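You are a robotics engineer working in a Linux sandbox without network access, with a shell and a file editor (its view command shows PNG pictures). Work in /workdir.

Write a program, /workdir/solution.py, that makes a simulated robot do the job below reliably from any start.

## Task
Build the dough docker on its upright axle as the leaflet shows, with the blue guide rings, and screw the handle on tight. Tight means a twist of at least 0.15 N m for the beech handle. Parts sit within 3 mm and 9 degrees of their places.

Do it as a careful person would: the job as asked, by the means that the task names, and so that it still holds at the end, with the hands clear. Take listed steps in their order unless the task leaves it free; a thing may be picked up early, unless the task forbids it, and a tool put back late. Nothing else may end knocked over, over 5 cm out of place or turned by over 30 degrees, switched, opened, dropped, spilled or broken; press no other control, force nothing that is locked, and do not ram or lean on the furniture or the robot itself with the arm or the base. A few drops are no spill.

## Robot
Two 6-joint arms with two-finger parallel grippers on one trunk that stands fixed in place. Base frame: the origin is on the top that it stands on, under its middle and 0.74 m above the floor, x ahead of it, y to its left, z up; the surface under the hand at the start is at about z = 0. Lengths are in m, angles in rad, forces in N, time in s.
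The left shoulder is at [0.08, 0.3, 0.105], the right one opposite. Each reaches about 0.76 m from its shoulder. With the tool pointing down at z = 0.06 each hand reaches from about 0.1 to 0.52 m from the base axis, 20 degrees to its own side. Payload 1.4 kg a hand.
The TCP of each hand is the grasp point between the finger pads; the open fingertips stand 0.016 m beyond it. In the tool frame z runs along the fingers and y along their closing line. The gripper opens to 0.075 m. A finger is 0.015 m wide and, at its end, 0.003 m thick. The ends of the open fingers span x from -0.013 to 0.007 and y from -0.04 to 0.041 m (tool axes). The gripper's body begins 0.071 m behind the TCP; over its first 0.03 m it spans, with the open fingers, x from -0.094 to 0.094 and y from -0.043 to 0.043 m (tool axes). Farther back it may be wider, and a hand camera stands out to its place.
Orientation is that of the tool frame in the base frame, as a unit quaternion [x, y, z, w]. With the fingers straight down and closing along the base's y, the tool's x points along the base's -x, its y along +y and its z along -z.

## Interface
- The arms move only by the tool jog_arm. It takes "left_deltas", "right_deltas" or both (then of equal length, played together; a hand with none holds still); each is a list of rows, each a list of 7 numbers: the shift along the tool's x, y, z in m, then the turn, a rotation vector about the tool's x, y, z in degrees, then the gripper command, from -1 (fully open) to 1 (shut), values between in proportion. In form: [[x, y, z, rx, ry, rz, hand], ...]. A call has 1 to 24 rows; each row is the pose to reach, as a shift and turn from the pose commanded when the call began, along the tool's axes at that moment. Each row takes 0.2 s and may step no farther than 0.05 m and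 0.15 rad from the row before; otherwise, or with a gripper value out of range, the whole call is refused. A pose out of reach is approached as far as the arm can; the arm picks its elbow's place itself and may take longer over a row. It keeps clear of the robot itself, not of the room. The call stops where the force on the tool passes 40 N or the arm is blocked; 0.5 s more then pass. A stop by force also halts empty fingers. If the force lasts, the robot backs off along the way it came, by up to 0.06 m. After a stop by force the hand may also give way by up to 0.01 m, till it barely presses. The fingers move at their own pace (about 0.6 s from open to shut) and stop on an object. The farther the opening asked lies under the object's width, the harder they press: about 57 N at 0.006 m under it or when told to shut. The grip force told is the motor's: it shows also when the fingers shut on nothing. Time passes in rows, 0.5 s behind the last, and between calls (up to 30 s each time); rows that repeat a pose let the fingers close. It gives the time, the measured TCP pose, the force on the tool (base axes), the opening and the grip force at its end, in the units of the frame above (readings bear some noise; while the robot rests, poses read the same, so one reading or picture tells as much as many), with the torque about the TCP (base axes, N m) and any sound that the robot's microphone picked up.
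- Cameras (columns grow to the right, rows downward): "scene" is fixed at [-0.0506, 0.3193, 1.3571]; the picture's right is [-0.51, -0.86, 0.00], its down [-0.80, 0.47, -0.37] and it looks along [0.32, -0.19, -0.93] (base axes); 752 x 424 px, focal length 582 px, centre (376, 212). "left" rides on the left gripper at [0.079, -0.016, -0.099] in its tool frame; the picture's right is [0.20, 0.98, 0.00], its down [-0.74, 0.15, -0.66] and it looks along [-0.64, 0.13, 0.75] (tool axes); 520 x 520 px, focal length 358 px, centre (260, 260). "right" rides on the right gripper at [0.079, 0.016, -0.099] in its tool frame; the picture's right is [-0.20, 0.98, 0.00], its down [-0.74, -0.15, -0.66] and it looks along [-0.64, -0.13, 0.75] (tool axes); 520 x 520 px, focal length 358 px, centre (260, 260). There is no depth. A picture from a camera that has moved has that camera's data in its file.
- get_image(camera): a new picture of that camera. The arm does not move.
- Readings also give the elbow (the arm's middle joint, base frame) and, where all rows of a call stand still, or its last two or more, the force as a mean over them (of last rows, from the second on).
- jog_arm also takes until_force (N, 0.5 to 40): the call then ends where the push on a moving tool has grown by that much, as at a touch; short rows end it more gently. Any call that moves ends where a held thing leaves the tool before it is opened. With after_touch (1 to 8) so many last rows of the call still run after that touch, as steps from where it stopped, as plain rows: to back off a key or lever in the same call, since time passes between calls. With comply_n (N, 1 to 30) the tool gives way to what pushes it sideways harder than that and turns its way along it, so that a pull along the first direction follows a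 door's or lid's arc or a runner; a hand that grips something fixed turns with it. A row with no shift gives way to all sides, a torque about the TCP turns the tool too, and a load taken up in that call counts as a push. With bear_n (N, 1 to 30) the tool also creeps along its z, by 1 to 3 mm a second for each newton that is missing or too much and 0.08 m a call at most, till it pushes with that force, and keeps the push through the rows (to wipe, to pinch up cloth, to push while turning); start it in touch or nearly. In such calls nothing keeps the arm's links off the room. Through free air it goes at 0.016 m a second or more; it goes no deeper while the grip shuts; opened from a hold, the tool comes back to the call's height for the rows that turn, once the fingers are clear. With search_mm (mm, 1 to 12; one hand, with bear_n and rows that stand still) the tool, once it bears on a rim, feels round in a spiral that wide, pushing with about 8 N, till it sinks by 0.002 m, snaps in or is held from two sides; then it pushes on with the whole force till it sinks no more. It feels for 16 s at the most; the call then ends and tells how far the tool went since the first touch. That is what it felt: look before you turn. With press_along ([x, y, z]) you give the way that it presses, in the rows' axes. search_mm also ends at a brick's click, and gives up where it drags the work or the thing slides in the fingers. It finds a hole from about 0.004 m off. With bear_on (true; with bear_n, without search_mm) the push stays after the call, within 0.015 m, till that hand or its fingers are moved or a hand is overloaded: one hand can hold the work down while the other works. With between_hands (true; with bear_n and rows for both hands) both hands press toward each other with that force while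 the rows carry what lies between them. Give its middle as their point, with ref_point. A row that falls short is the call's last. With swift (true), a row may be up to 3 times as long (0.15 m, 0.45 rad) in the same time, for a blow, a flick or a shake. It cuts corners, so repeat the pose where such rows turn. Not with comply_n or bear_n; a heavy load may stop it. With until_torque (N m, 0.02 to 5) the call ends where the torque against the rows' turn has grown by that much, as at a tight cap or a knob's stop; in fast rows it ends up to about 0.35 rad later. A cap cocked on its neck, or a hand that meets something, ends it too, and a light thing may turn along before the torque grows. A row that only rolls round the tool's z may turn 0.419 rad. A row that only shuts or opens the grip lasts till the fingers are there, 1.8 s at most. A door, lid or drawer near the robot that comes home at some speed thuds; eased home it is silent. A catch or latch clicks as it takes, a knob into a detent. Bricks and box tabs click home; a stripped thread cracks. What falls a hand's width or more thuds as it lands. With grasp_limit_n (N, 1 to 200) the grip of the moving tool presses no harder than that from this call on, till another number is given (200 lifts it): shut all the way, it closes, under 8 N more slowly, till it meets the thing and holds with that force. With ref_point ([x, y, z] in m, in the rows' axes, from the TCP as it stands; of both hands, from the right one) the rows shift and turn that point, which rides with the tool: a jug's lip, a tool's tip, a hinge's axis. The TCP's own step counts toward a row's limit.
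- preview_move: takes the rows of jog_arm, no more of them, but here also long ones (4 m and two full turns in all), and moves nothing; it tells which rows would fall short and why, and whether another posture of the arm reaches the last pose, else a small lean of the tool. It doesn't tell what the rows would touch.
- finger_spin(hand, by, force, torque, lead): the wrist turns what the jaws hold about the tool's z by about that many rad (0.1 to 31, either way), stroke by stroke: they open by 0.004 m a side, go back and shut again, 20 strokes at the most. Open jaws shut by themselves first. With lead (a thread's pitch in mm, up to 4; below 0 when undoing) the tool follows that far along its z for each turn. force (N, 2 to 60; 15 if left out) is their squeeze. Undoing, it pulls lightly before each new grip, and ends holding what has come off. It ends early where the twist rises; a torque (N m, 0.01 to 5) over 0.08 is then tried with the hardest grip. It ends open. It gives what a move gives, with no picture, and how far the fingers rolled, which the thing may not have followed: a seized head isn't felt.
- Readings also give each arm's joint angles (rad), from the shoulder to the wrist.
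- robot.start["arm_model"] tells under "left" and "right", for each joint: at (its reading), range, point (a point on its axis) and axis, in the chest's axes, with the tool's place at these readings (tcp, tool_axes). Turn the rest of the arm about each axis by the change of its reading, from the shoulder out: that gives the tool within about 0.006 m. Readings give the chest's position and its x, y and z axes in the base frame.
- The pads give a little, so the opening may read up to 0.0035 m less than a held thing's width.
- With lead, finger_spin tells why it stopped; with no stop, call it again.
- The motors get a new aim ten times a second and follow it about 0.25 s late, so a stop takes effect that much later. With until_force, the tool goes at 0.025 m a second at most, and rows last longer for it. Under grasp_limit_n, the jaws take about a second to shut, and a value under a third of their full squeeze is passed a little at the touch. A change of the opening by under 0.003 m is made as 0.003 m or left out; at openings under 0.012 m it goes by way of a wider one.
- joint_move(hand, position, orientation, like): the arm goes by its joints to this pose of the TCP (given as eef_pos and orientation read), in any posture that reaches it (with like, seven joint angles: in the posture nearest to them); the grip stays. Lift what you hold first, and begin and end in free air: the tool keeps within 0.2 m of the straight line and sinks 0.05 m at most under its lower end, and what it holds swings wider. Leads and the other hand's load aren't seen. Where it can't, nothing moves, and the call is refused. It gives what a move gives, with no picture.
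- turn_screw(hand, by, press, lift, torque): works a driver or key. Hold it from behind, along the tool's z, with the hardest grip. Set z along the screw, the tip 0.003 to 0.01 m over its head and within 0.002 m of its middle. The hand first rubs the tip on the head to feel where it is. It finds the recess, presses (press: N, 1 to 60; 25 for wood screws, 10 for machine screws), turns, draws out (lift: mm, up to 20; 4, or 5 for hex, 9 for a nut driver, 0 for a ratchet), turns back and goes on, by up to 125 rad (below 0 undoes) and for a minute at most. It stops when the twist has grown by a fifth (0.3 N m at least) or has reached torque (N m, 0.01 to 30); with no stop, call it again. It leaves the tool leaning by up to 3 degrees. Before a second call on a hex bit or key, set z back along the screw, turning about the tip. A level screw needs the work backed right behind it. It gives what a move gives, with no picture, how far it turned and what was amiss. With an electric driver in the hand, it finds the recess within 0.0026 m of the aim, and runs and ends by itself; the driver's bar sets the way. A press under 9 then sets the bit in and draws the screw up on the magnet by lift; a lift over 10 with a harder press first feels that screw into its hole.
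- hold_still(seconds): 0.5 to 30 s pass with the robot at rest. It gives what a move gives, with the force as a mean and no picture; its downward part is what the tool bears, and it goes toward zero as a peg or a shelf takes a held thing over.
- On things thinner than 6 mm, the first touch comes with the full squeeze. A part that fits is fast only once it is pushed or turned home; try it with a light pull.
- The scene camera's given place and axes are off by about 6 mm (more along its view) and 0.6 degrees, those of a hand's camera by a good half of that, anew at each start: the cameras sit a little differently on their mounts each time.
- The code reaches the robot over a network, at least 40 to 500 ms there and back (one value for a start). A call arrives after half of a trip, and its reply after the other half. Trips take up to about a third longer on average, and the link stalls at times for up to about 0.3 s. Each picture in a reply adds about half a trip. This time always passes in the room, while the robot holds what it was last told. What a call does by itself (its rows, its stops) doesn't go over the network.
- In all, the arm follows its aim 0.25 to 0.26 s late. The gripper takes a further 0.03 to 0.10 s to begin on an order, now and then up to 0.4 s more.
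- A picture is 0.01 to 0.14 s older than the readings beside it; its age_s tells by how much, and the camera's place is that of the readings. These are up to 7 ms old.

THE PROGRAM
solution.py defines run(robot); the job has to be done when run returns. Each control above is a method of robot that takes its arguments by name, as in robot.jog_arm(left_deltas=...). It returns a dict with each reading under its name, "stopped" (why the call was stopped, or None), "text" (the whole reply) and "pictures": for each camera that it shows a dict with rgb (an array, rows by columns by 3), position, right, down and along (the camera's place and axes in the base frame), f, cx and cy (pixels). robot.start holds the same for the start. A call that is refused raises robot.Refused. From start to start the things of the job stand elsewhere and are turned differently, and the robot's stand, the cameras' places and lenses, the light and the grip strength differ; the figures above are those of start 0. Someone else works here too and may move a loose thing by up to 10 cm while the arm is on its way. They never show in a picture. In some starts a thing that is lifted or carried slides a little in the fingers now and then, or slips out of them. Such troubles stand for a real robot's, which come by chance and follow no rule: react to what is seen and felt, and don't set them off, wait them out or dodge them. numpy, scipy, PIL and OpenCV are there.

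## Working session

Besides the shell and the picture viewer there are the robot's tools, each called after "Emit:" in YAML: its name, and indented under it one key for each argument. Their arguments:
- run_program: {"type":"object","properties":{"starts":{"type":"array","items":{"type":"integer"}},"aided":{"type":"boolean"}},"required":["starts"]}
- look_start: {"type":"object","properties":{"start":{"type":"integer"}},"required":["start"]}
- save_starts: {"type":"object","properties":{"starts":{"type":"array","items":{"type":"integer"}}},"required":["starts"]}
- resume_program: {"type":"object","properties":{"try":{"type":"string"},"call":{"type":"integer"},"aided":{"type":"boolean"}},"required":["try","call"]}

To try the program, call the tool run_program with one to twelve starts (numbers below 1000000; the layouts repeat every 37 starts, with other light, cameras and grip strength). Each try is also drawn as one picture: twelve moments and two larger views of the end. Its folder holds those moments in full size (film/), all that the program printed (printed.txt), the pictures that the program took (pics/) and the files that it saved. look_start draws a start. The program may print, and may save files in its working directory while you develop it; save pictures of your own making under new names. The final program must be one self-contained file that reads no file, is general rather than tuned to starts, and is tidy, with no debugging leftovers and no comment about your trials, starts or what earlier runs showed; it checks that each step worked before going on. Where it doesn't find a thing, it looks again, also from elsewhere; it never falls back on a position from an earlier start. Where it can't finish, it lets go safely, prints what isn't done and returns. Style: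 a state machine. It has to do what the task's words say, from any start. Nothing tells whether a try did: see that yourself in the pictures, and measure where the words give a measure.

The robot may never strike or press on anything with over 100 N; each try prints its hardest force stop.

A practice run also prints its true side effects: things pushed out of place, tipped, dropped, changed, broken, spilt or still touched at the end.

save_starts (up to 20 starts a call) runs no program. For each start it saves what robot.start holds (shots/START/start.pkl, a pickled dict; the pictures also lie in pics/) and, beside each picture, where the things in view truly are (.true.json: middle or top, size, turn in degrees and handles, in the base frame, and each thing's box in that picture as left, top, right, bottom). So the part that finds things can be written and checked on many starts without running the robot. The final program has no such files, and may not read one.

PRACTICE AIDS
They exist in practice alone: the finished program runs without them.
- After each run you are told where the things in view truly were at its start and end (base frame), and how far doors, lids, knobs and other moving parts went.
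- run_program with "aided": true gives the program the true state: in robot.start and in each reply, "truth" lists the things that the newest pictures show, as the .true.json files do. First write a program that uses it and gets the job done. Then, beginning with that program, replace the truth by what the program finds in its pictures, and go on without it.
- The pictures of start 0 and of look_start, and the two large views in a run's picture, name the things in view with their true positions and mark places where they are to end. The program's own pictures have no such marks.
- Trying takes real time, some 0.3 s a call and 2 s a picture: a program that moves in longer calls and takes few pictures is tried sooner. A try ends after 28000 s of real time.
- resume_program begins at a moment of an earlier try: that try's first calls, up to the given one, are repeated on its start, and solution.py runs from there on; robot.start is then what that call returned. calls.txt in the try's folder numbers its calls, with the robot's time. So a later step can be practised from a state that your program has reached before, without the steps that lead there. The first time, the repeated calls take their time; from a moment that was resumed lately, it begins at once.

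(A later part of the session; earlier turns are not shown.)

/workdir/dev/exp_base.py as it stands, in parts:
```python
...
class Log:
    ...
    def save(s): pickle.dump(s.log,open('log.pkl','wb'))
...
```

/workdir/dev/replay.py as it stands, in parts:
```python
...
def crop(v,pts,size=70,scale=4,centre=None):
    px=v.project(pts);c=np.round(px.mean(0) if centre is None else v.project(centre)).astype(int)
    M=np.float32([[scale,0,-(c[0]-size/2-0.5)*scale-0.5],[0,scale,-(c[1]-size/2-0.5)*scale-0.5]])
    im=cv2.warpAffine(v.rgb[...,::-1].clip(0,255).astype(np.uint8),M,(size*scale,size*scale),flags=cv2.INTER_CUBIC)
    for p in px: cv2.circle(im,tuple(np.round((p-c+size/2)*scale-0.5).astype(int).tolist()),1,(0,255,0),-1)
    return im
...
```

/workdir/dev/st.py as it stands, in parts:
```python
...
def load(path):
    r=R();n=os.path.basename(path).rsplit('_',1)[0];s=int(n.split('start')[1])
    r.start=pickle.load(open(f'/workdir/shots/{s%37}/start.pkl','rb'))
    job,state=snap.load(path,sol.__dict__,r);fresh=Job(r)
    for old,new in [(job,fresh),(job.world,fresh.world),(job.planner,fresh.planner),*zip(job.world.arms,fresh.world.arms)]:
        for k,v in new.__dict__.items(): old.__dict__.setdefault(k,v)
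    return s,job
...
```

Emit:
run_program:
  starts: [845307,195145,915136,74875,184662,787395,53908,161246,825841,296373,70600,962265]

```text
start 845307: the program ran to its end; ended at 909 s after 561 calls; force stops 0; side effects: none; picture: runs/026_start845307/film.png
truly, at the start (base frame, m): blue guide ring middle [0.147, 0.027, 0.006], turned 100.0 degrees; white studded wheel middle [0.43, -0.328, 0.007], turned -9.0 degrees; black spacer middle [0.301, 0.098, 0.006], turned -8.0 degrees; white studded wheel middle [0.524, -0.168, 0.007], turned -59.0 degrees; black spacer middle [0.251, 0.063, 0.006], turned 161.0 degrees; white studded wheel middle [0.235, -0.251, 0.007], turned 178.0 degrees; black spacer middle [0.356, 0.04, 0.006], turned -86.0 degrees; white studded wheel middle [0.278, -0.028, 0.007], turned -44.0 degrees; blue guide ring middle [0.587, -0.056, 0.006], turned -135.0 degrees; brass collar middle [0.544, -0.002, 0.005], turned 177.0 degrees; beech handle middle [0.63, -0.012, 0.015], turned 131.0 degrees; dough docker leaflet middle [0.426, 0.256, 0.133], turned -45.0 degrees; red guide ring middle [0.223, 0.18, 0.006], turned 135.0 degrees; docker axle middle [0.371, -0.081, 0.108], turned -45.0 degrees; black mustard pot middle [0.598, -0.435, 0.021], turned 45.0 degrees; red guide ring middle [0.608, -0.141, 0.006], turned 135.0 degrees
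truly, at the end (base frame, m): blue guide ring middle [0.371, -0.081, 0.082], turned 60.0 degrees; white studded wheel middle [0.371, -0.081, 0.144], turned -2.0 degrees; white studded wheel middle [0.371, -0.081, 0.095], turned -43.0 degrees; white studded wheel middle [0.371, -0.081, 0.12], turned -75.0 degrees; blue guide ring middle [0.372, -0.082, 0.182], turned -124.0 degrees; beech handle middle [0.371, -0.081, 0.236], turned 154.0 degrees; dough docker leaflet middle [0.426, 0.256, 0.133], turned -45.0 degrees
The handle took 4.2 turns and a twist of 0.64 N m.
The docker is built and its handle is tight.

start 195145: the program ran to its end; ended at 951 s after 569 calls; force stops 0; side effects: none; picture: runs/026_start195145/film.png
truly, at the start (base frame, m): blue guide ring middle [0.452, -0.017, 0.006], turned -167.0 degrees; white studded wheel middle [0.424, 0.167, 0.007], turned 147.0 degrees; white studded wheel middle [0.186, -0.131, 0.007], turned 85.0 degrees; black spacer middle [0.358, -0.121, 0.006], turned -154.0 degrees; white studded wheel middle [0.193, 0.194, 0.007], turned 164.0 degrees; black spacer middle [0.249, 0.002, 0.006], turned -130.0 degrees; white studded wheel middle [0.35, 0.331, 0.007], turned -41.0 degrees; blue guide ring middle [0.281, -0.08, 0.006], turned -171.0 degrees; brass collar middle [0.131, 0.249, 0.005], turned -2.0 degrees; beech handle middle [0.482, -0.093, 0.015], turned -9.0 degrees; red guide ring middle [0.435, 0.32, 0.006], turned 90.0 degrees; yellow turmeric pot middle [0.425, -0.39, 0.021], turned 0.0 degrees; brown cumin pot middle [0.345, -0.385, 0.021], turned 0.0 degrees; white salt pot middle [0.505, -0.385, 0.021], turned 0.0 degrees; red guide ring middle [0.48, -0.18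, 0.006], turned 90.0 degrees; black mustard pot middle [0.265, -0.38, 0.021], turned 0.0 degrees
truly, at the end (base frame, m): blue guide ring middle [0.355, 0.03, 0.182], turned 177.0 degrees; white studded wheel middle [0.355, 0.03, 0.12], turned 120.0 degrees; black spacer middle [0.355, 0.03, 0.157], turned 93.0 degrees; white studded wheel middle [0.355, 0.03, 0.144], turned 99.0 degrees; black spacer middle [0.355, 0.03, 0.132], turned -146.0 degrees; white studded wheel middle [0.355, 0.03, 0.169], turned 77.0 degrees; black spacer middle [0.355, 0.03, 0.107], turned -124.0 degrees; white studded wheel middle [0.355, 0.03, 0.095], turned -94.0 degrees; blue guide ring middle [0.355, 0.03, 0.082], turned -166.0 degrees; brass collar middle [0.355, 0.03, 0.192], turned -5.0 degrees; beech handle middle [0.355, 0.03, 0.236], turned -138.0 degrees; red chilli pot middle [0.285, -0.46, 0.021], turned 0.0 degrees; black mustard pot middle [0.265, -0.38, 0.021], turned 0.0 degrees; brown cumin pot middle [0.345, -0.385, 0.021], turned 0.0 degrees; beige coriander pot middle [0.37, -0.46, 0.021], turned 0.0 degrees; round wooden spice caddy middle [0.375, -0.63, 0.017], turned -90.0 degrees
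The handle took 4.1 turns and a twist of 0.50 N m.
The docker is built and its handle is tight.

start 915136: the program ran to its end; ended at 960 s after 633 calls; force stops 0; side effects: none; picture: runs/026_start915136/film.png
truly, at the start (base frame, m): blue guide ring middle [0.413, 0.568, 0.006], turned -108.0 degrees; white studded wheel middle [0.202, 0.333, 0.007], turned 117.0 degrees; white studded wheel middle [0.32, 0.27, 0.007], turned -47.0 degrees; black spacer middle [0.388, 0.354, 0.006], turned -98.0 degrees; white studded wheel middle [0.159, 0.433, 0.007], turned -57.0 degrees; black spacer middle [0.535, 0.301, 0.006], turned 114.0 degrees; white studded wheel middle [0.207, 0.659, 0.007], turned -162.0 degrees; blue guide ring middle [0.276, 0.567, 0.006], turned -85.0 degrees; brass collar middle [0.318, 0.367, 0.005], turned 30.0 degrees; beech handle middle [0.265, 0.185, 0.015], turned 174.0 degrees; round wooden spice caddy middle [0.325, -0.23, 0.017], turned -90.0 degrees; spice caddy leaflet middle [0.584, -0.25, 0.133], turned -90.0 degrees; red guide ring middle [0.385, 0.72, 0.006], turned 90.0 degrees; docker axle middle [0.305, 0.43, 0.108], turned -90.0 degrees; green fennel pot middle [0.405, -0.06, 0.021], turned 0.0 degrees; beige coriander pot middle [0.32, -0.06, 0.021], turned 0.0 degrees
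truly, at the end (base frame, m): blue guide ring middle [0.305, 0.431, 0.182], turned -108.0 degrees; beech handle middle [0.305, 0.43, 0.236], turned -167.0 degrees; docker axle middle [0.305, 0.43, 0.108], turned -94.0 degrees; round wooden spice caddy middle [0.325, -0.23, 0.017], turned -90.0 degrees
The handle took 4.2 turns and a twist of 0.59 N m.
The docker is built and its handle is tight.

start 74875: the program ran to its end; ended at 925 s after 537 calls; force stops 0; side effects: none; picture: runs/026_start74875/film.png
truly, at the start (base frame, m): blue guide ring middle [0.305, 0.535, 0.006], turned -115.0 degrees; white studded wheel middle [0.212, 0.351, 0.007], turned -53.0 degrees; black spacer middle [0.193, 0.439, 0.006], turned 164.0 degrees; white studded wheel middle [0.547, 0.313, 0.007], turned -109.0 degrees; black spacer middle [0.431, 0.459, 0.006], turned -117.0 degrees; white studded wheel middle [0.412, 0.582, 0.007], turned -70.0 degrees; black spacer middle [0.439, 0.346, 0.006], turned -165.0 degrees; white studded wheel middle [0.303, 0.708, 0.007], turned 54.0 degrees; blue guide ring middle [0.201, 0.199, 0.006], turned -82.0 degrees; brass collar middle [0.467, 0.502, 0.005], turned -1.0 degrees; beech handle middle [0.391, 0.19, 0.015], turned 29.0 degrees; round wooden spice caddy middle [0.375, -0.23, 0.017], turned -90.0 degrees; spice caddy leaflet middle [0.634, -0.25, 0.133], turned -90.0 degrees; beige coriander pot middle [0.37, -0.06, 0.021], turned 0.0 degrees; docker axle middle [0.355, 0.43, 0.108], turned -90.0 degrees; green fennel pot middle [0.455, -0.06, 0.021], turned 0.0 degrees
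truly, at the end (base frame, m): blue guide ring middle [0.355, 0.43, 0.082], turned -143.0 degrees; white studded wheel middle [0.354, 0.43, 0.12], turned -95.0 degrees; white studded wheel middle [0.354, 0.43, 0.144], turned -86.0 degrees; white studded wheel middle [0.355, 0.429, 0.095], turned 24.0 degrees; blue guide ring middle [0.354, 0.43, 0.182], turned -79.0 degrees; beech handle middle [0.355, 0.43, 0.236], turned -160.0 degrees; docker axle middle [0.355, 0.43, 0.108], turned -94.0 degrees
pick: the left arm has no free way
The handle took 4.0 turns and a twist of 0.59 N m.
The docker is built and its handle is tight.

start 184662: the program ran to its end; ended at 1187 s after 627 calls; force stops 0; side effects: none; picture: runs/026_start184662/film.png
truly, at the start (base frame, m): blue guide ring middle [0.201, 0.116, 0.006], turned 141.0 degrees; white studded wheel middle [0.076, -0.098, 0.007], turned -13.0 degrees; black spacer middle [0.473, 0.082, 0.006], turned 121.0 degrees; white studded wheel middle [0.355, -0.192, 0.007], turned 170.0 degrees; black spacer middle [0.226, -0.232, 0.006], turned -7.0 degrees; white studded wheel middle [0.367, 0.061, 0.007], turned 129.0 degrees; black spacer middle [0.249, 0.241, 0.006], turned -159.0 degrees; white studded wheel middle [0.058, 0.117, 0.007], turned -142.0 degrees; blue guide ring middle [0.397, -0.103, 0.006], turned -91.0 degrees; brass collar middle [0.244, 0.026, 0.005], turned -28.0 degrees; beech handle middle [0.559, 0.041, 0.015], turned -177.0 degrees; dough docker leaflet middle [0.342, 0.342, 0.133], turned -45.0 degrees; black mustard pot middle [0.527, -0.364, 0.021], turned 45.0 degrees; red guide ring middle [0.152, 0.251, 0.006], turned 135.0 degrees; brown cumin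 pot middle [0.587, -0.311, 0.021], turned 45.0 degrees; red chilli pot middle [0.598, -0.407, 0.021], turned 45.0 degrees
truly, at the end (base frame, m): blue guide ring middle [0.301, -0.011, 0.182], turned 114.0 degrees; white studded wheel middle [0.301, -0.011, 0.095], turned 55.0 degrees; white studded wheel middle [0.301, -0.011, 0.169], turned -169.0 degrees; white studded wheel middle [0.301, -0.011, 0.144], turned 109.0 degrees; white studded wheel middle [0.301, -0.01, 0.12], turned -30.0 degrees; blue guide ring middle [0.301, -0.011, 0.082], turned -69.0 degrees; brass collar middle [0.301, -0.011, 0.192], turned 52.0 degrees; beech handle middle [0.301, -0.011, 0.236], turned 124.0 degrees; dough docker leaflet middle [0.342, 0.342, 0.133], turned -45.0 degrees; red guide ring middle [0.152, 0.251, 0.006], turned 135.0 degrees
mount: the part slipped out of the left hand
pick: the left arm fell short
pick: the left arm fell short
The handle took 4.0 turns and a twist of 0.79 N m.
The docker is built and its handle is tight.

start 787395: the program ran to its end; ended at 1035 s after 624 calls; force stops 0; side effects: none; picture: runs/026_start787395/film.png
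truly, at the start (base frame, m): blue guide ring middle [0.396, 0.283, 0.006], turned -6.0 degrees; white studded wheel middle [0.294, 0.356, 0.007], turned -82.0 degrees; black spacer middle [0.389, 0.543, 0.006], turned -75.0 degrees; white studded wheel middle [0.223, 0.274, 0.007], turned 179.0 degrees; black spacer middle [0.287, 0.256, 0.006], turned -130.0 degrees; white studded wheel middle [0.294, 0.577, 0.007], turned 90.0 degrees; white studded wheel middle [0.438, 0.62, 0.007], turned -152.0 degrees; blue guide ring middle [0.483, 0.398, 0.006], turned -11.0 degrees; brass collar middle [0.314, 0.187, 0.005], turned -50.0 degrees; beech handle middle [0.271, 0.427, 0.015], turned -121.0 degrees; round wooden spice caddy middle [0.375, -0.23, 0.017], turned -90.0 degrees; spice caddy leaflet middle [0.634, -0.25, 0.133], turned -90.0 degrees; docker axle middle [0.355, 0.43, 0.108], turned -90.0 degrees; beige coriander pot middle [0.37, -0.06, 0.021], turned 0.0 degrees; green fennel pot middle [0.455, -0.06, 0.021], turned 0.0 degrees; red guide ring middle [0.435, 0.72, 0.006], turned 90.0 degrees
truly, at the end (base frame, m): blue guide ring middle [0.355, 0.43, 0.182], turned 25.0 degrees; white studded wheel middle [0.354, 0.43, 0.169], turned -142.0 degrees; white studded wheel middle [0.354, 0.43, 0.144], turned -64.0 degrees; white studded wheel middle [0.354, 0.43, 0.12], turned 67.0 degrees; white studded wheel middle [0.354, 0.43, 0.095], turned -171.0 degrees; blue guide ring middle [0.354, 0.43, 0.082], turned 3.0 degrees; brass collar middle [0.355, 0.43, 0.192], turned -2.0 degrees; beech handle middle [0.355, 0.43, 0.236], turned -159.0 degrees; docker axle middle [0.355, 0.43, 0.108], turned -94.0 degrees
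The handle took 4.2 turns and a twist of 0.76 N m.
The docker is built and its handle is tight.

start 53908: the program ran to its end; ended at 925 s after 602 calls; force stops 0; side effects: none; picture: runs/026_start53908/film.png
truly, at the start (base frame, m): blue guide ring middle [0.443, 0.485, 0.006], turned 1.0 degrees; white studded wheel middle [0.271, 0.578, 0.007], turned -87.0 degrees; black spacer middle [0.173, 0.562, 0.006], turned 51.0 degrees; white studded wheel middle [0.393, 0.291, 0.007], turned 57.0 degrees; black spacer middle [0.515, 0.385, 0.006], turned 71.0 degrees; white studded wheel middle [0.447, 0.569, 0.007], turned -134.0 degrees; black spacer middle [0.294, 0.256, 0.006], turned 122.0 degrees; white studded wheel middle [0.182, 0.692, 0.007], turned -60.0 degrees; blue guide ring middle [0.346, 0.131, 0.006], turned -93.0 degrees; brass collar middle [0.368, 0.226, 0.005], turned 84.0 degrees; beech handle middle [0.253, 0.418, 0.015], turned 47.0 degrees; round wooden spice caddy middle [0.375, -0.23, 0.017], turned -90.0 degrees; docker axle middle [0.355, 0.43, 0.108], turned -90.0 degrees; red guide ring middle [0.48, 0.22, 0.006], turned 90.0 degrees; spice caddy leaflet middle [0.634, -0.25, 0.133], turned -90.0 degrees; red chilli pot middle [0.285, -0.06, 0.021], turned 0.0 degrees
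truly, at the end (base frame, m): blue guide ring middle [0.355, 0.43, 0.182], turned 79.0 degrees; white studded wheel middle [0.355, 0.43, 0.095], turned -118.0 degrees; white studded wheel middle [0.355, 0.43, 0.169], turned 69.0 degrees; white studded wheel middle [0.354, 0.43, 0.144], turned -141.0 degrees; white studded wheel middle [0.355, 0.43, 0.12], turned -114.0 degrees; blue guide ring middle [0.355, 0.43, 0.082], turned -48.0 degrees; brass collar middle [0.355, 0.43, 0.192], turned 131.0 degrees; beech handle middle [0.355, 0.43, 0.236], turned -132.0 degrees; docker axle middle [0.355, 0.43, 0.108], turned -94.0 degrees; round wooden spice caddy middle [0.375, -0.23, 0.017], turned -90.0 degrees
The handle took 4.1 turns and a twist of 0.62 N m.
The docker is built and its handle is tight.

start 161246: the program ran to its end; ended at 833 s after 539 calls; force stops 0; side effects: none; picture: runs/026_start161246/film.png
truly, at the start (base frame, m): blue guide ring middle [0.329, 0.146, 0.006], turned -178.0 degrees; white studded wheel middle [0.357, -0.271, 0.007], turned 144.0 degrees; black spacer middle [0.458, -0.037, 0.006], turned 133.0 degrees; white studded wheel middle [0.176, 0.12, 0.007], turned 116.0 degrees; black spacer middle [0.087, 0.005, 0.006], turned 108.0 degrees; white studded wheel middle [0.247, 0.203, 0.007], turned 8.0 degrees; black spacer middle [0.554, -0.016, 0.006], turned 141.0 degrees; white studded wheel middle [0.242, -0.009, 0.007], turned -172.0 degrees; blue guide ring middle [0.31, -0.152, 0.006], turned -151.0 degrees; brass collar middle [0.464, 0.229, 0.005], turned -63.0 degrees; beech handle middle [0.427, 0.143, 0.015], turned 158.0 degrees; red guide ring middle [0.435, 0.32, 0.006], turned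 90.0 degrees; yellow turmeric pot middle [0.425, -0.39, 0.021], turned 0.0 degrees; brown cumin pot middle [0.345, -0.385, 0.021], turned 0.0 degrees; white salt pot middle [0.505, -0.385, 0.021], turned 0.0 degrees; red guide ring middle [0.48, -0.18, 0.006], turned 90.0 degrees
truly, at the end (base frame, m): blue guide ring middle [0.355, 0.03, 0.082], turned 164.0 degrees; white studded wheel middle [0.354, 0.03, 0.12], turned 86.0 degrees; white studded wheel middle [0.354, 0.03, 0.144], turned 32.0 degrees; white studded wheel middle [0.354, 0.03, 0.095], turned -158.0 degrees; blue guide ring middle [0.355, 0.031, 0.182], turned -138.0 degrees; beech handle middle [0.355, 0.03, 0.236], turned 135.0 degrees; red chilli pot middle [0.285, -0.46, 0.021], turned 0.0 degrees; black mustard pot middle [0.265, -0.38, 0.021], turned 0.0 degrees; brown cumin pot middle [0.345, -0.385, 0.021], turned 0.0 degrees; beige coriander pot middle [0.37, -0.46, 0.021], turned 0.0 degrees; round wooden spice caddy middle [0.375, -0.63, 0.017], turned -90.0 degrees; yellow turmeric pot middle [0.425, -0.39, 0.021], turned 0.0 degrees; green fennel pot middle [0.455, -0.46, 0.021], turned 0.0 degrees; red guide ring middle [0.435, 0.32, 0.006], turned 90.0 degrees
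The handle took 4.0 turns and a twist of 0.75 N m.
The docker is built and its handle is tight.

start 825841: the program ran to its end; ended at 919 s after 596 calls; force stops 0; side effects: none; picture: runs/026_start825841/film.png
truly, at the start (base frame, m): blue guide ring middle [0.409, 0.197, 0.006], turned -174.0 degrees; white studded wheel middle [0.371, -0.107, 0.007], turned 3.0 degrees; black spacer middle [0.41, 0.1, 0.006], turned -133.0 degrees; white studded wheel middle [0.181, 0.024, 0.007], turned 75.0 degrees; black spacer middle [0.38, -0.201, 0.006], turned -179.0 degrees; white studded wheel middle [0.305, 0.335, 0.007], turned -165.0 degrees; white studded wheel middle [0.297, 0.172, 0.007], turned 25.0 degrees; blue guide ring middle [0.264, -0.15, 0.006], turned -15.0 degrees; brass collar middle [0.454, 0.26, 0.005], turned -140.0 degrees; beech handle middle [0.184, -0.214, 0.015], turned -116.0 degrees; red guide ring middle [0.435, 0.32, 0.006], turned 90.0 degrees; yellow turmeric pot middle [0.425, -0.39, 0.021], turned 0.0 degrees; brown cumin pot middle [0.345, -0.385, 0.021], turned 0.0 degrees; white salt pot middle [0.505, -0.385, 0.021], turned 0.0 degrees; red guide ring middle [0.48, -0.18, 0.006], turned 90.0 degrees; black mustard pot middle [0.265, -0.38, 0.021], turned 0.0 degrees
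truly, at the end (base frame, m): white studded wheel middle [0.355, 0.031, 0.12], turned 84.0 degrees; white studded wheel middle [0.355, 0.03, 0.095], turned 1.0 degrees; blue guide ring middle [0.355, 0.03, 0.082], turned -5.0 degrees; beech handle middle [0.355, 0.03, 0.236], turned 112.0 degrees; red chilli pot middle [0.285, -0.46, 0.021], turned 0.0 degrees; beige coriander pot middle [0.37, -0.46, 0.021], turned 0.0 degrees; round wooden spice caddy middle [0.375, -0.63, 0.017], turned -90.0 degrees; green fennel pot middle [0.455, -0.46, 0.021], turned 0.0 degrees
pick: the jaws missed the wheel
pick: the right arm fell short
The handle took 4.1 turns and a twist of 0.70 N m.
The docker is built and its handle is tight.

start 296373: the program ran to its end; ended at 925 s after 516 calls; force stops 0; side effects: none; picture: runs/026_start296373/film.png
truly, at the start (base frame, m): blue guide ring middle [0.343, -0.086, 0.006], turned 64.0 degrees; white studded wheel middle [0.545, -0.063, 0.007], turned -33.0 degrees; black spacer middle [0.156, -0.119, 0.006], turned 144.0 degrees; white studded wheel middle [0.448, 0.082, 0.007], turned 168.0 degrees; black spacer middle [0.458, -0.005, 0.006], turned -98.0 degrees; white studded wheel middle [0.139, 0.07, 0.007], turned 113.0 degrees; black spacer middle [0.276, -0.183, 0.006], turned 138.0 degrees; white studded wheel middle [0.334, 0.156, 0.007], turned -149.0 degrees; blue guide ring middle [0.191, -0.182, 0.006], turned 89.0 degrees; brass collar middle [0.387, 0.252, 0.005], turned -74.0 degrees; beech handle middle [0.484, 0.181, 0.015], turned -71.0 degrees; red guide ring middle [0.435, 0.32, 0.006], turned 90.0 degrees; yellow turmeric pot middle [0.425, -0.39, 0.021], turned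 0.0 degrees; brown cumin pot middle [0.345, -0.385, 0.021], turned 0.0 degrees; white salt pot middle [0.505, -0.385, 0.021], turned 0.0 degrees; red guide ring middle [0.48, -0.18, 0.006], turned 90.0 degrees
truly, at the end (base frame, m): blue guide ring middle [0.355, 0.03, 0.082], turned 70.0 degrees; white studded wheel middle [0.355, 0.03, 0.12], turned -42.0 degrees; white studded wheel middle [0.355, 0.03, 0.144], turned 106.0 degrees; white studded wheel middle [0.354, 0.03, 0.095], turned -171.0 degrees; blue guide ring middle [0.355, 0.03, 0.182], turned 173.0 degrees; beech handle middle [0.355, 0.03, 0.236], turned 134.0 degrees; red chilli pot middle [0.285, -0.46, 0.021], turned 0.0 degrees; black mustard pot middle [0.265, -0.38, 0.021], turned 0.0 degrees; brown cumin pot middle [0.345, -0.385, 0.021], turned 0.0 degrees; beige coriander pot middle [0.37, -0.46, 0.021], turned 0.0 degrees; round wooden spice caddy middle [0.375, -0.63, 0.017], turned -90.0 degrees; yellow turmeric pot middle [0.425, -0.39, 0.021], turned 0.0 degrees; green fennel pot middle [0.455, -0.46, 0.021], turned 0.0 degrees
The handle took 4.0 turns and a twist of 0.65 N m.
The docker is built and its handle is tight.

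start 70600: the program ran to its end; ended at 853 s after 525 calls; force stops 0; side effects: none; picture: runs/026_start70600/film.png
truly, at the start (base frame, m): blue guide ring middle [0.309, 0.181, 0.006], turned -129.0 degrees; white studded wheel middle [0.166, 0.167, 0.007], turned 134.0 degrees; black spacer middle [0.486, 0.252, 0.006], turned -2.0 degrees; white studded wheel middle [0.547, -0.04, 0.007], turned 14.0 degrees; black spacer middle [0.282, -0.05, 0.006], turned -71.0 degrees; white studded wheel middle [0.435, 0.073, 0.007], turned 142.0 degrees; black spacer middle [0.432, -0.047, 0.006], turned 171.0 degrees; white studded wheel middle [0.416, 0.218, 0.007], turned -58.0 degrees; blue guide ring middle [0.217, -0.176, 0.006], turned 24.0 degrees; brass collar middle [0.441, 0.142, 0.005], turned 122.0 degrees; beech handle middle [0.393, -0.189, 0.015], turned -41.0 degrees; red guide ring middle [0.435, 0.32, 0.006], turned 90.0 degrees; yellow turmeric pot middle [0.425, -0.39, 0.021], turned 0.0 degrees; brown cumin pot middle [0.345, -0.385, 0.021], turned 0.0 degrees; white salt pot middle [0.505, -0.385, 0.021], turned 0.0 degrees; red guide ring middle [0.48, -0.18, 0.006], turned 90.0 degrees
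truly, at the end (base frame, m): blue guide ring middle [0.355, 0.03, 0.082], turned -155.0 degrees; white studded wheel middle [0.355, 0.03, 0.144], turned 86.0 degrees; white studded wheel middle [0.355, 0.029, 0.12], turned 8.0 degrees; white studded wheel middle [0.354, 0.03, 0.169], turned -140.0 degrees; white studded wheel middle [0.355, 0.029, 0.095], turned -94.0 degrees; blue guide ring middle [0.354, 0.03, 0.182], turned 96.0 degrees; brass collar middle [0.354, 0.03, 0.192], turned 98.0 degrees; beech handle middle [0.355, 0.03, 0.236], turned -136.0 degrees; red chilli pot middle [0.285, -0.46, 0.021], turned 0.0 degrees; black mustard pot middle [0.265, -0.38, 0.021], turned 0.0 degrees; brown cumin pot middle [0.345, -0.385, 0.021], turned 0.0 degrees; beige coriander pot middle [0.37, -0.46, 0.021], turned 0.0 degrees; yellow turmeric pot middle [0.425, -0.39, 0.021], turned 0.0 degrees; round wooden spice caddy middle [0.375, -0.63, 0.017], turned -90.0 degrees; green fennel pot middle [0.455, -0.46, 0.021], turned 0.0 degrees; red guide ring middle [0.435, 0.32, 0.006], turned 90.0 degrees
The handle took 4.0 turns and a twist of 0.81 N m.
The docker is built and its handle is tight.

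start 962265: the program ran to its end; ended at 763 s after 521 calls; force stops 0; side effects: none; picture: runs/026_start962265/film.png
truly, at the start (base frame, m): blue guide ring middle [0.178, 0.103, 0.006], turned 90.0 degrees; white studded wheel middle [0.202, -0.242, 0.007], turned 140.0 degrees; black spacer middle [0.432, 0.072, 0.006], turned -77.0 degrees; white studded wheel middle [0.468, -0.137, 0.007], turned 11.0 degrees; black spacer middle [0.224, -0.124, 0.006], turned -152.0 degrees; white studded wheel middle [0.155, -0.006, 0.007], turned -80.0 degrees; black spacer middle [0.314, 0.214, 0.006], turned 77.0 degrees; white studded wheel middle [0.341, 0.064, 0.007], turned -2.0 degrees; blue guide ring middle [0.356, -0.26, 0.006], turned -163.0 degrees; brass collar middle [0.248, -0.076, 0.005], turned -72.0 degrees; beech handle middle [0.259, -0.004, 0.015], turned 96.0 degrees; red guide ring middle [0.435, 0.22, 0.006], turned 90.0 degrees; red guide ring middle [0.48, -0.28, 0.006], turned 90.0 degrees; yellow turmeric pot middle [0.425, -0.49, 0.021], turned 0.0 degrees; brown cumin pot middle [0.345, -0.485, 0.021], turned 0.0 degrees; docker axle middle [0.355, -0.07, 0.108], turned -90.0 degrees
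truly, at the end (base frame, m): blue guide ring middle [0.354, -0.07, 0.182], turned 53.0 degrees; white studded wheel middle [0.355, -0.07, 0.144], turned 28.0 degrees; black spacer middle [0.355, -0.069, 0.132], turned -141.0 degrees; white studded wheel middle [0.355, -0.07, 0.095], turned -65.0 degrees; black spacer middle [0.354, -0.07, 0.157], turned 28.0 degrees; white studded wheel middle [0.354, -0.07, 0.12], turned -21.0 degrees; blue guide ring middle [0.355, -0.07, 0.082], turned -158.0 degrees; beech handle middle [0.355, -0.07, 0.236], turned -146.0 degrees; black mustard pot middle [0.265, -0.48, 0.021], turned 0.0 degrees; red chilli pot middle [0.285, -0.56, 0.021], turned 0.0 degrees; brown cumin pot middle [0.345, -0.485, 0.021], turned 0.0 degrees; beige coriander pot middle [0.37, -0.56, 0.021], turned 0.0 degrees; yellow turmeric pot middle [0.425, -0.49, 0.021], turned 0.0 degrees; green fennel pot middle [0.455, -0.56, 0.021], turned 0.0 degrees
The handle took 4.0 turns and a twist of 0.72 N m.
The docker is built and its handle is tight.
```

```bash
cd /workdir/dev; md5sum ../solution.py final_a.py /workdir/runs/026_start825841/solution.py; rm -f a.png b.png; python - <<'EOF'
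from PIL import Image,ImageDraw
import glob,json,os,numpy as np
S={845307:(.371,-.081),195145:(.355,.03),915136:(.305,.43),74875:(.355,.43),184662:(.301,-.011),787395:(.355,.43),53908:(.355,.43),161246:(.355,.03),825841:(.355,.03),296373:(.355,.03),70600:(.355,.03),962265:(.355,-.07)}
A=Image.new('RGB',(4*380,3*290));B=Image.new('RGB',(6*240,2*240))
for i,(s,xy) in enumerate(S.items()):
    d=f'/workdir/runs/026_start{s}'
    c=json.load(open(d+'/pics/000_scene.json'))
    v=np.array([*xy,0.1])-c['position'];z=v@c['along'];u,w=c['cx']+c['f']*(v@c['right'])/z,c['cy']+c['f']*(v@c['down'])/z
    im=Image.open(sorted(glob.glob(d+'/film/*.png'))[-1]).convert('RGB');k=im.size[0]/(2*c['cx'])
    A.paste(im.crop([int(k*t) for t in (u-140,w-95,u+140,w+118)]).resize((380,290),Image.LANCZOS),(i%4*380,i//4*290))
    ImageDraw.Draw(A).text((i%4*380+4,i//4*290+4),str(s),fill='yellow')
    best=(0,)
    for f in sorted(glob.glob(d+'/pics/*t.png'),key=lambda f:int(os.path.basename(f).split('_')[0]))[-30:]:
        c=json.load(open(f[:-4]+'.json'));v=np.array([*xy,0.192])-c['position'];z=v@c['along']
        if not 0.05<z<0.2: continue
        u,w=c['cx']+c['f']*(v@c['right'])/z,c['cy']+c['f']*(v@c['down'])/z
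        if not(60<u<460 and 0<w<300): continue
        im=Image.open(f).convert('RGB').crop((int(u-120),int(w-110),int(u+120),int(w+130)));a=np.array(im)[70:150,80:160].astype(float)+4
        n=((a[...,1]/a[...,2]>2.0)&(a[...,0]/a[...,1]<1.7)).sum()
        if n>best[0]: best=(n,im,f)
    if best[0]: B.paste(best[1],(i%6*240,i//6*240))
    ImageDraw.Draw(B).text((i%6*240+4,i//6*240+4),str(s),fill='yellow')
A.save('a.png');B.save('b.png')
EOF
for f in /workdir/runs/02[56]_*/printed.txt; do grep -hv "^The handle took\|^The docker is built" $f | sed "s/^/$(basename $(dirname $f)): /"; done; grep -ho "twist of [0-9.]*" /workdir/runs/02[56]_*/printed.txt | sort | sed -n '1p;$p'; grep -n "open(\|pickle\|truth\|dbg\|import " ../solution.py
```

```text
e4a4301e7108ed130ed9fca1f1300577  ../solution.py
e4a4301e7108ed130ed9fca1f1300577  final_a.py
e4a4301e7108ed130ed9fca1f1300577  /workdir/runs/026_start825841/solution.py
025_start342926: mount: the part slipped out of the left hand
025_start342926: The wheel is not on the axle.
025_start468104: pick: the left hand does not get down to the table
025_start799646: pick: the left arm fell short
025_start799646: mount: the handle does not go on the axle
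025_start799646: mount: the part slipped out of the left hand
025_start978738: pick: the jaws missed the wheel
026_start184662: mount: the part slipped out of the left hand
026_start184662: pick: the left arm fell short
026_start184662: pick: the left arm fell short
026_start74875: pick: the left arm has no free way
026_start825841: pick: the jaws missed the wheel
026_start825841: pick: the right arm fell short
twist of 0.38
twist of 0.81
8:from collections import namedtuple
9:from contextlib import suppress
10:from enum import Enum, auto
12:import cv2
13:import numpy as np
14:from scipy.ndimage import distance_transform_edt, map_coordinates
15:from scipy.optimize import least_squares
16:from scipy.sparse.csgraph import dijkstra
17:from scipy.spatial.transform import Rotation
```

View /workdir/dev/a.png

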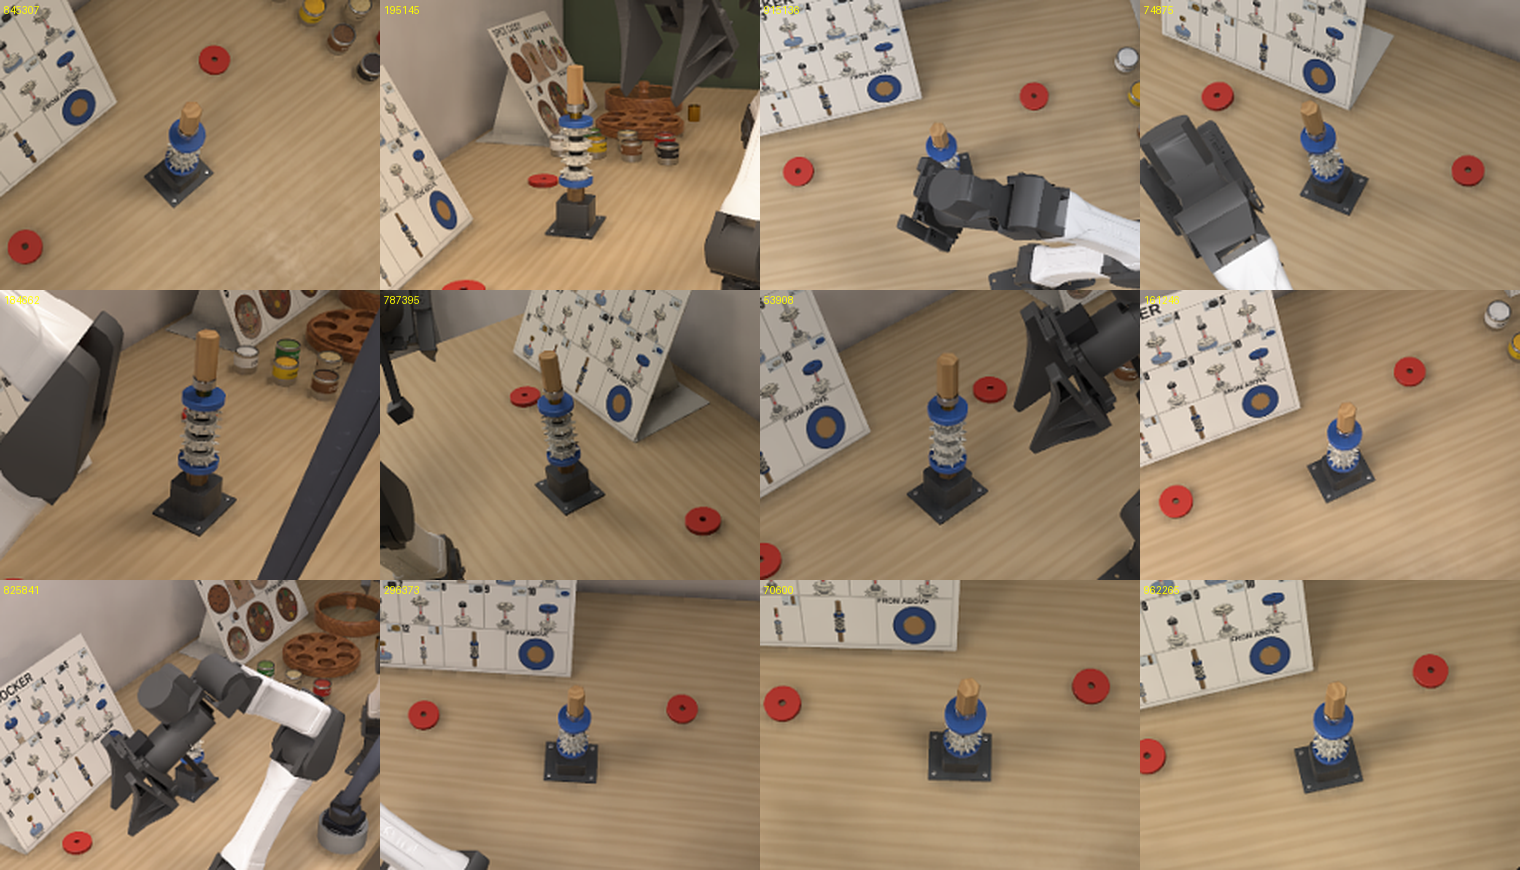

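View /workdir/dev/b.png

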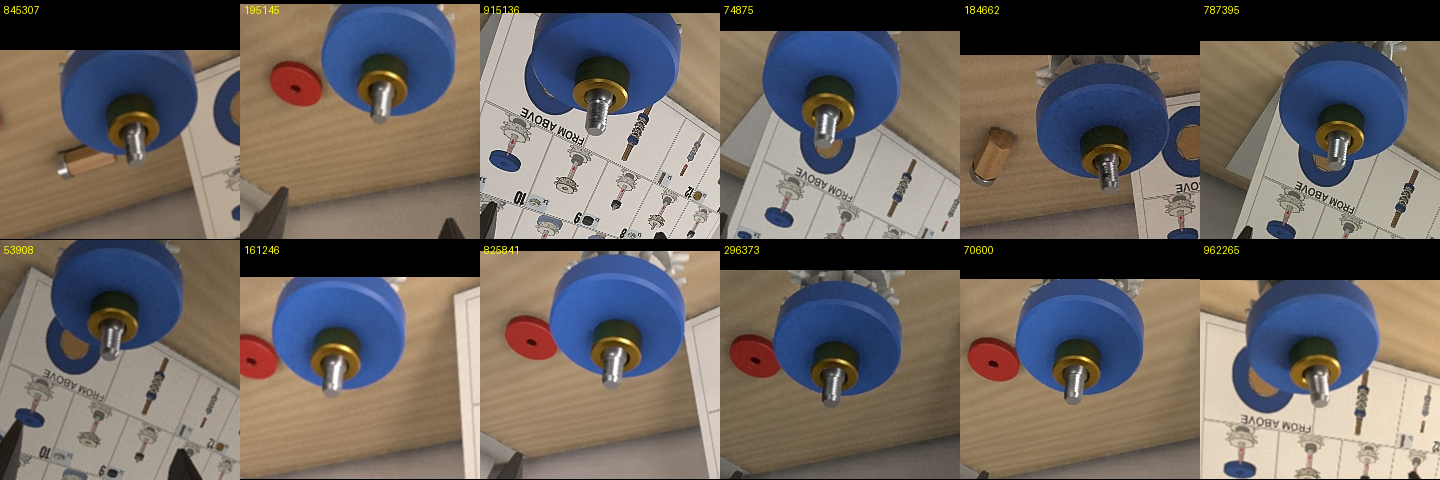

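```bash
cd /workdir && md5sum solution.py dev/final_a.py && python3 -m py_compile solution.py && echo compiles && wc -l solution.py && grep -nE "open\(|pickle|np\.load|imread|imwrite|truth" solution.py | head
```

```text
e4a4301e7108ed130ed9fca1f1300577  solution.py
e4a4301e7108ed130ed9fca1f1300577  dev/final_a.py
compiles
1798 solution.py
```

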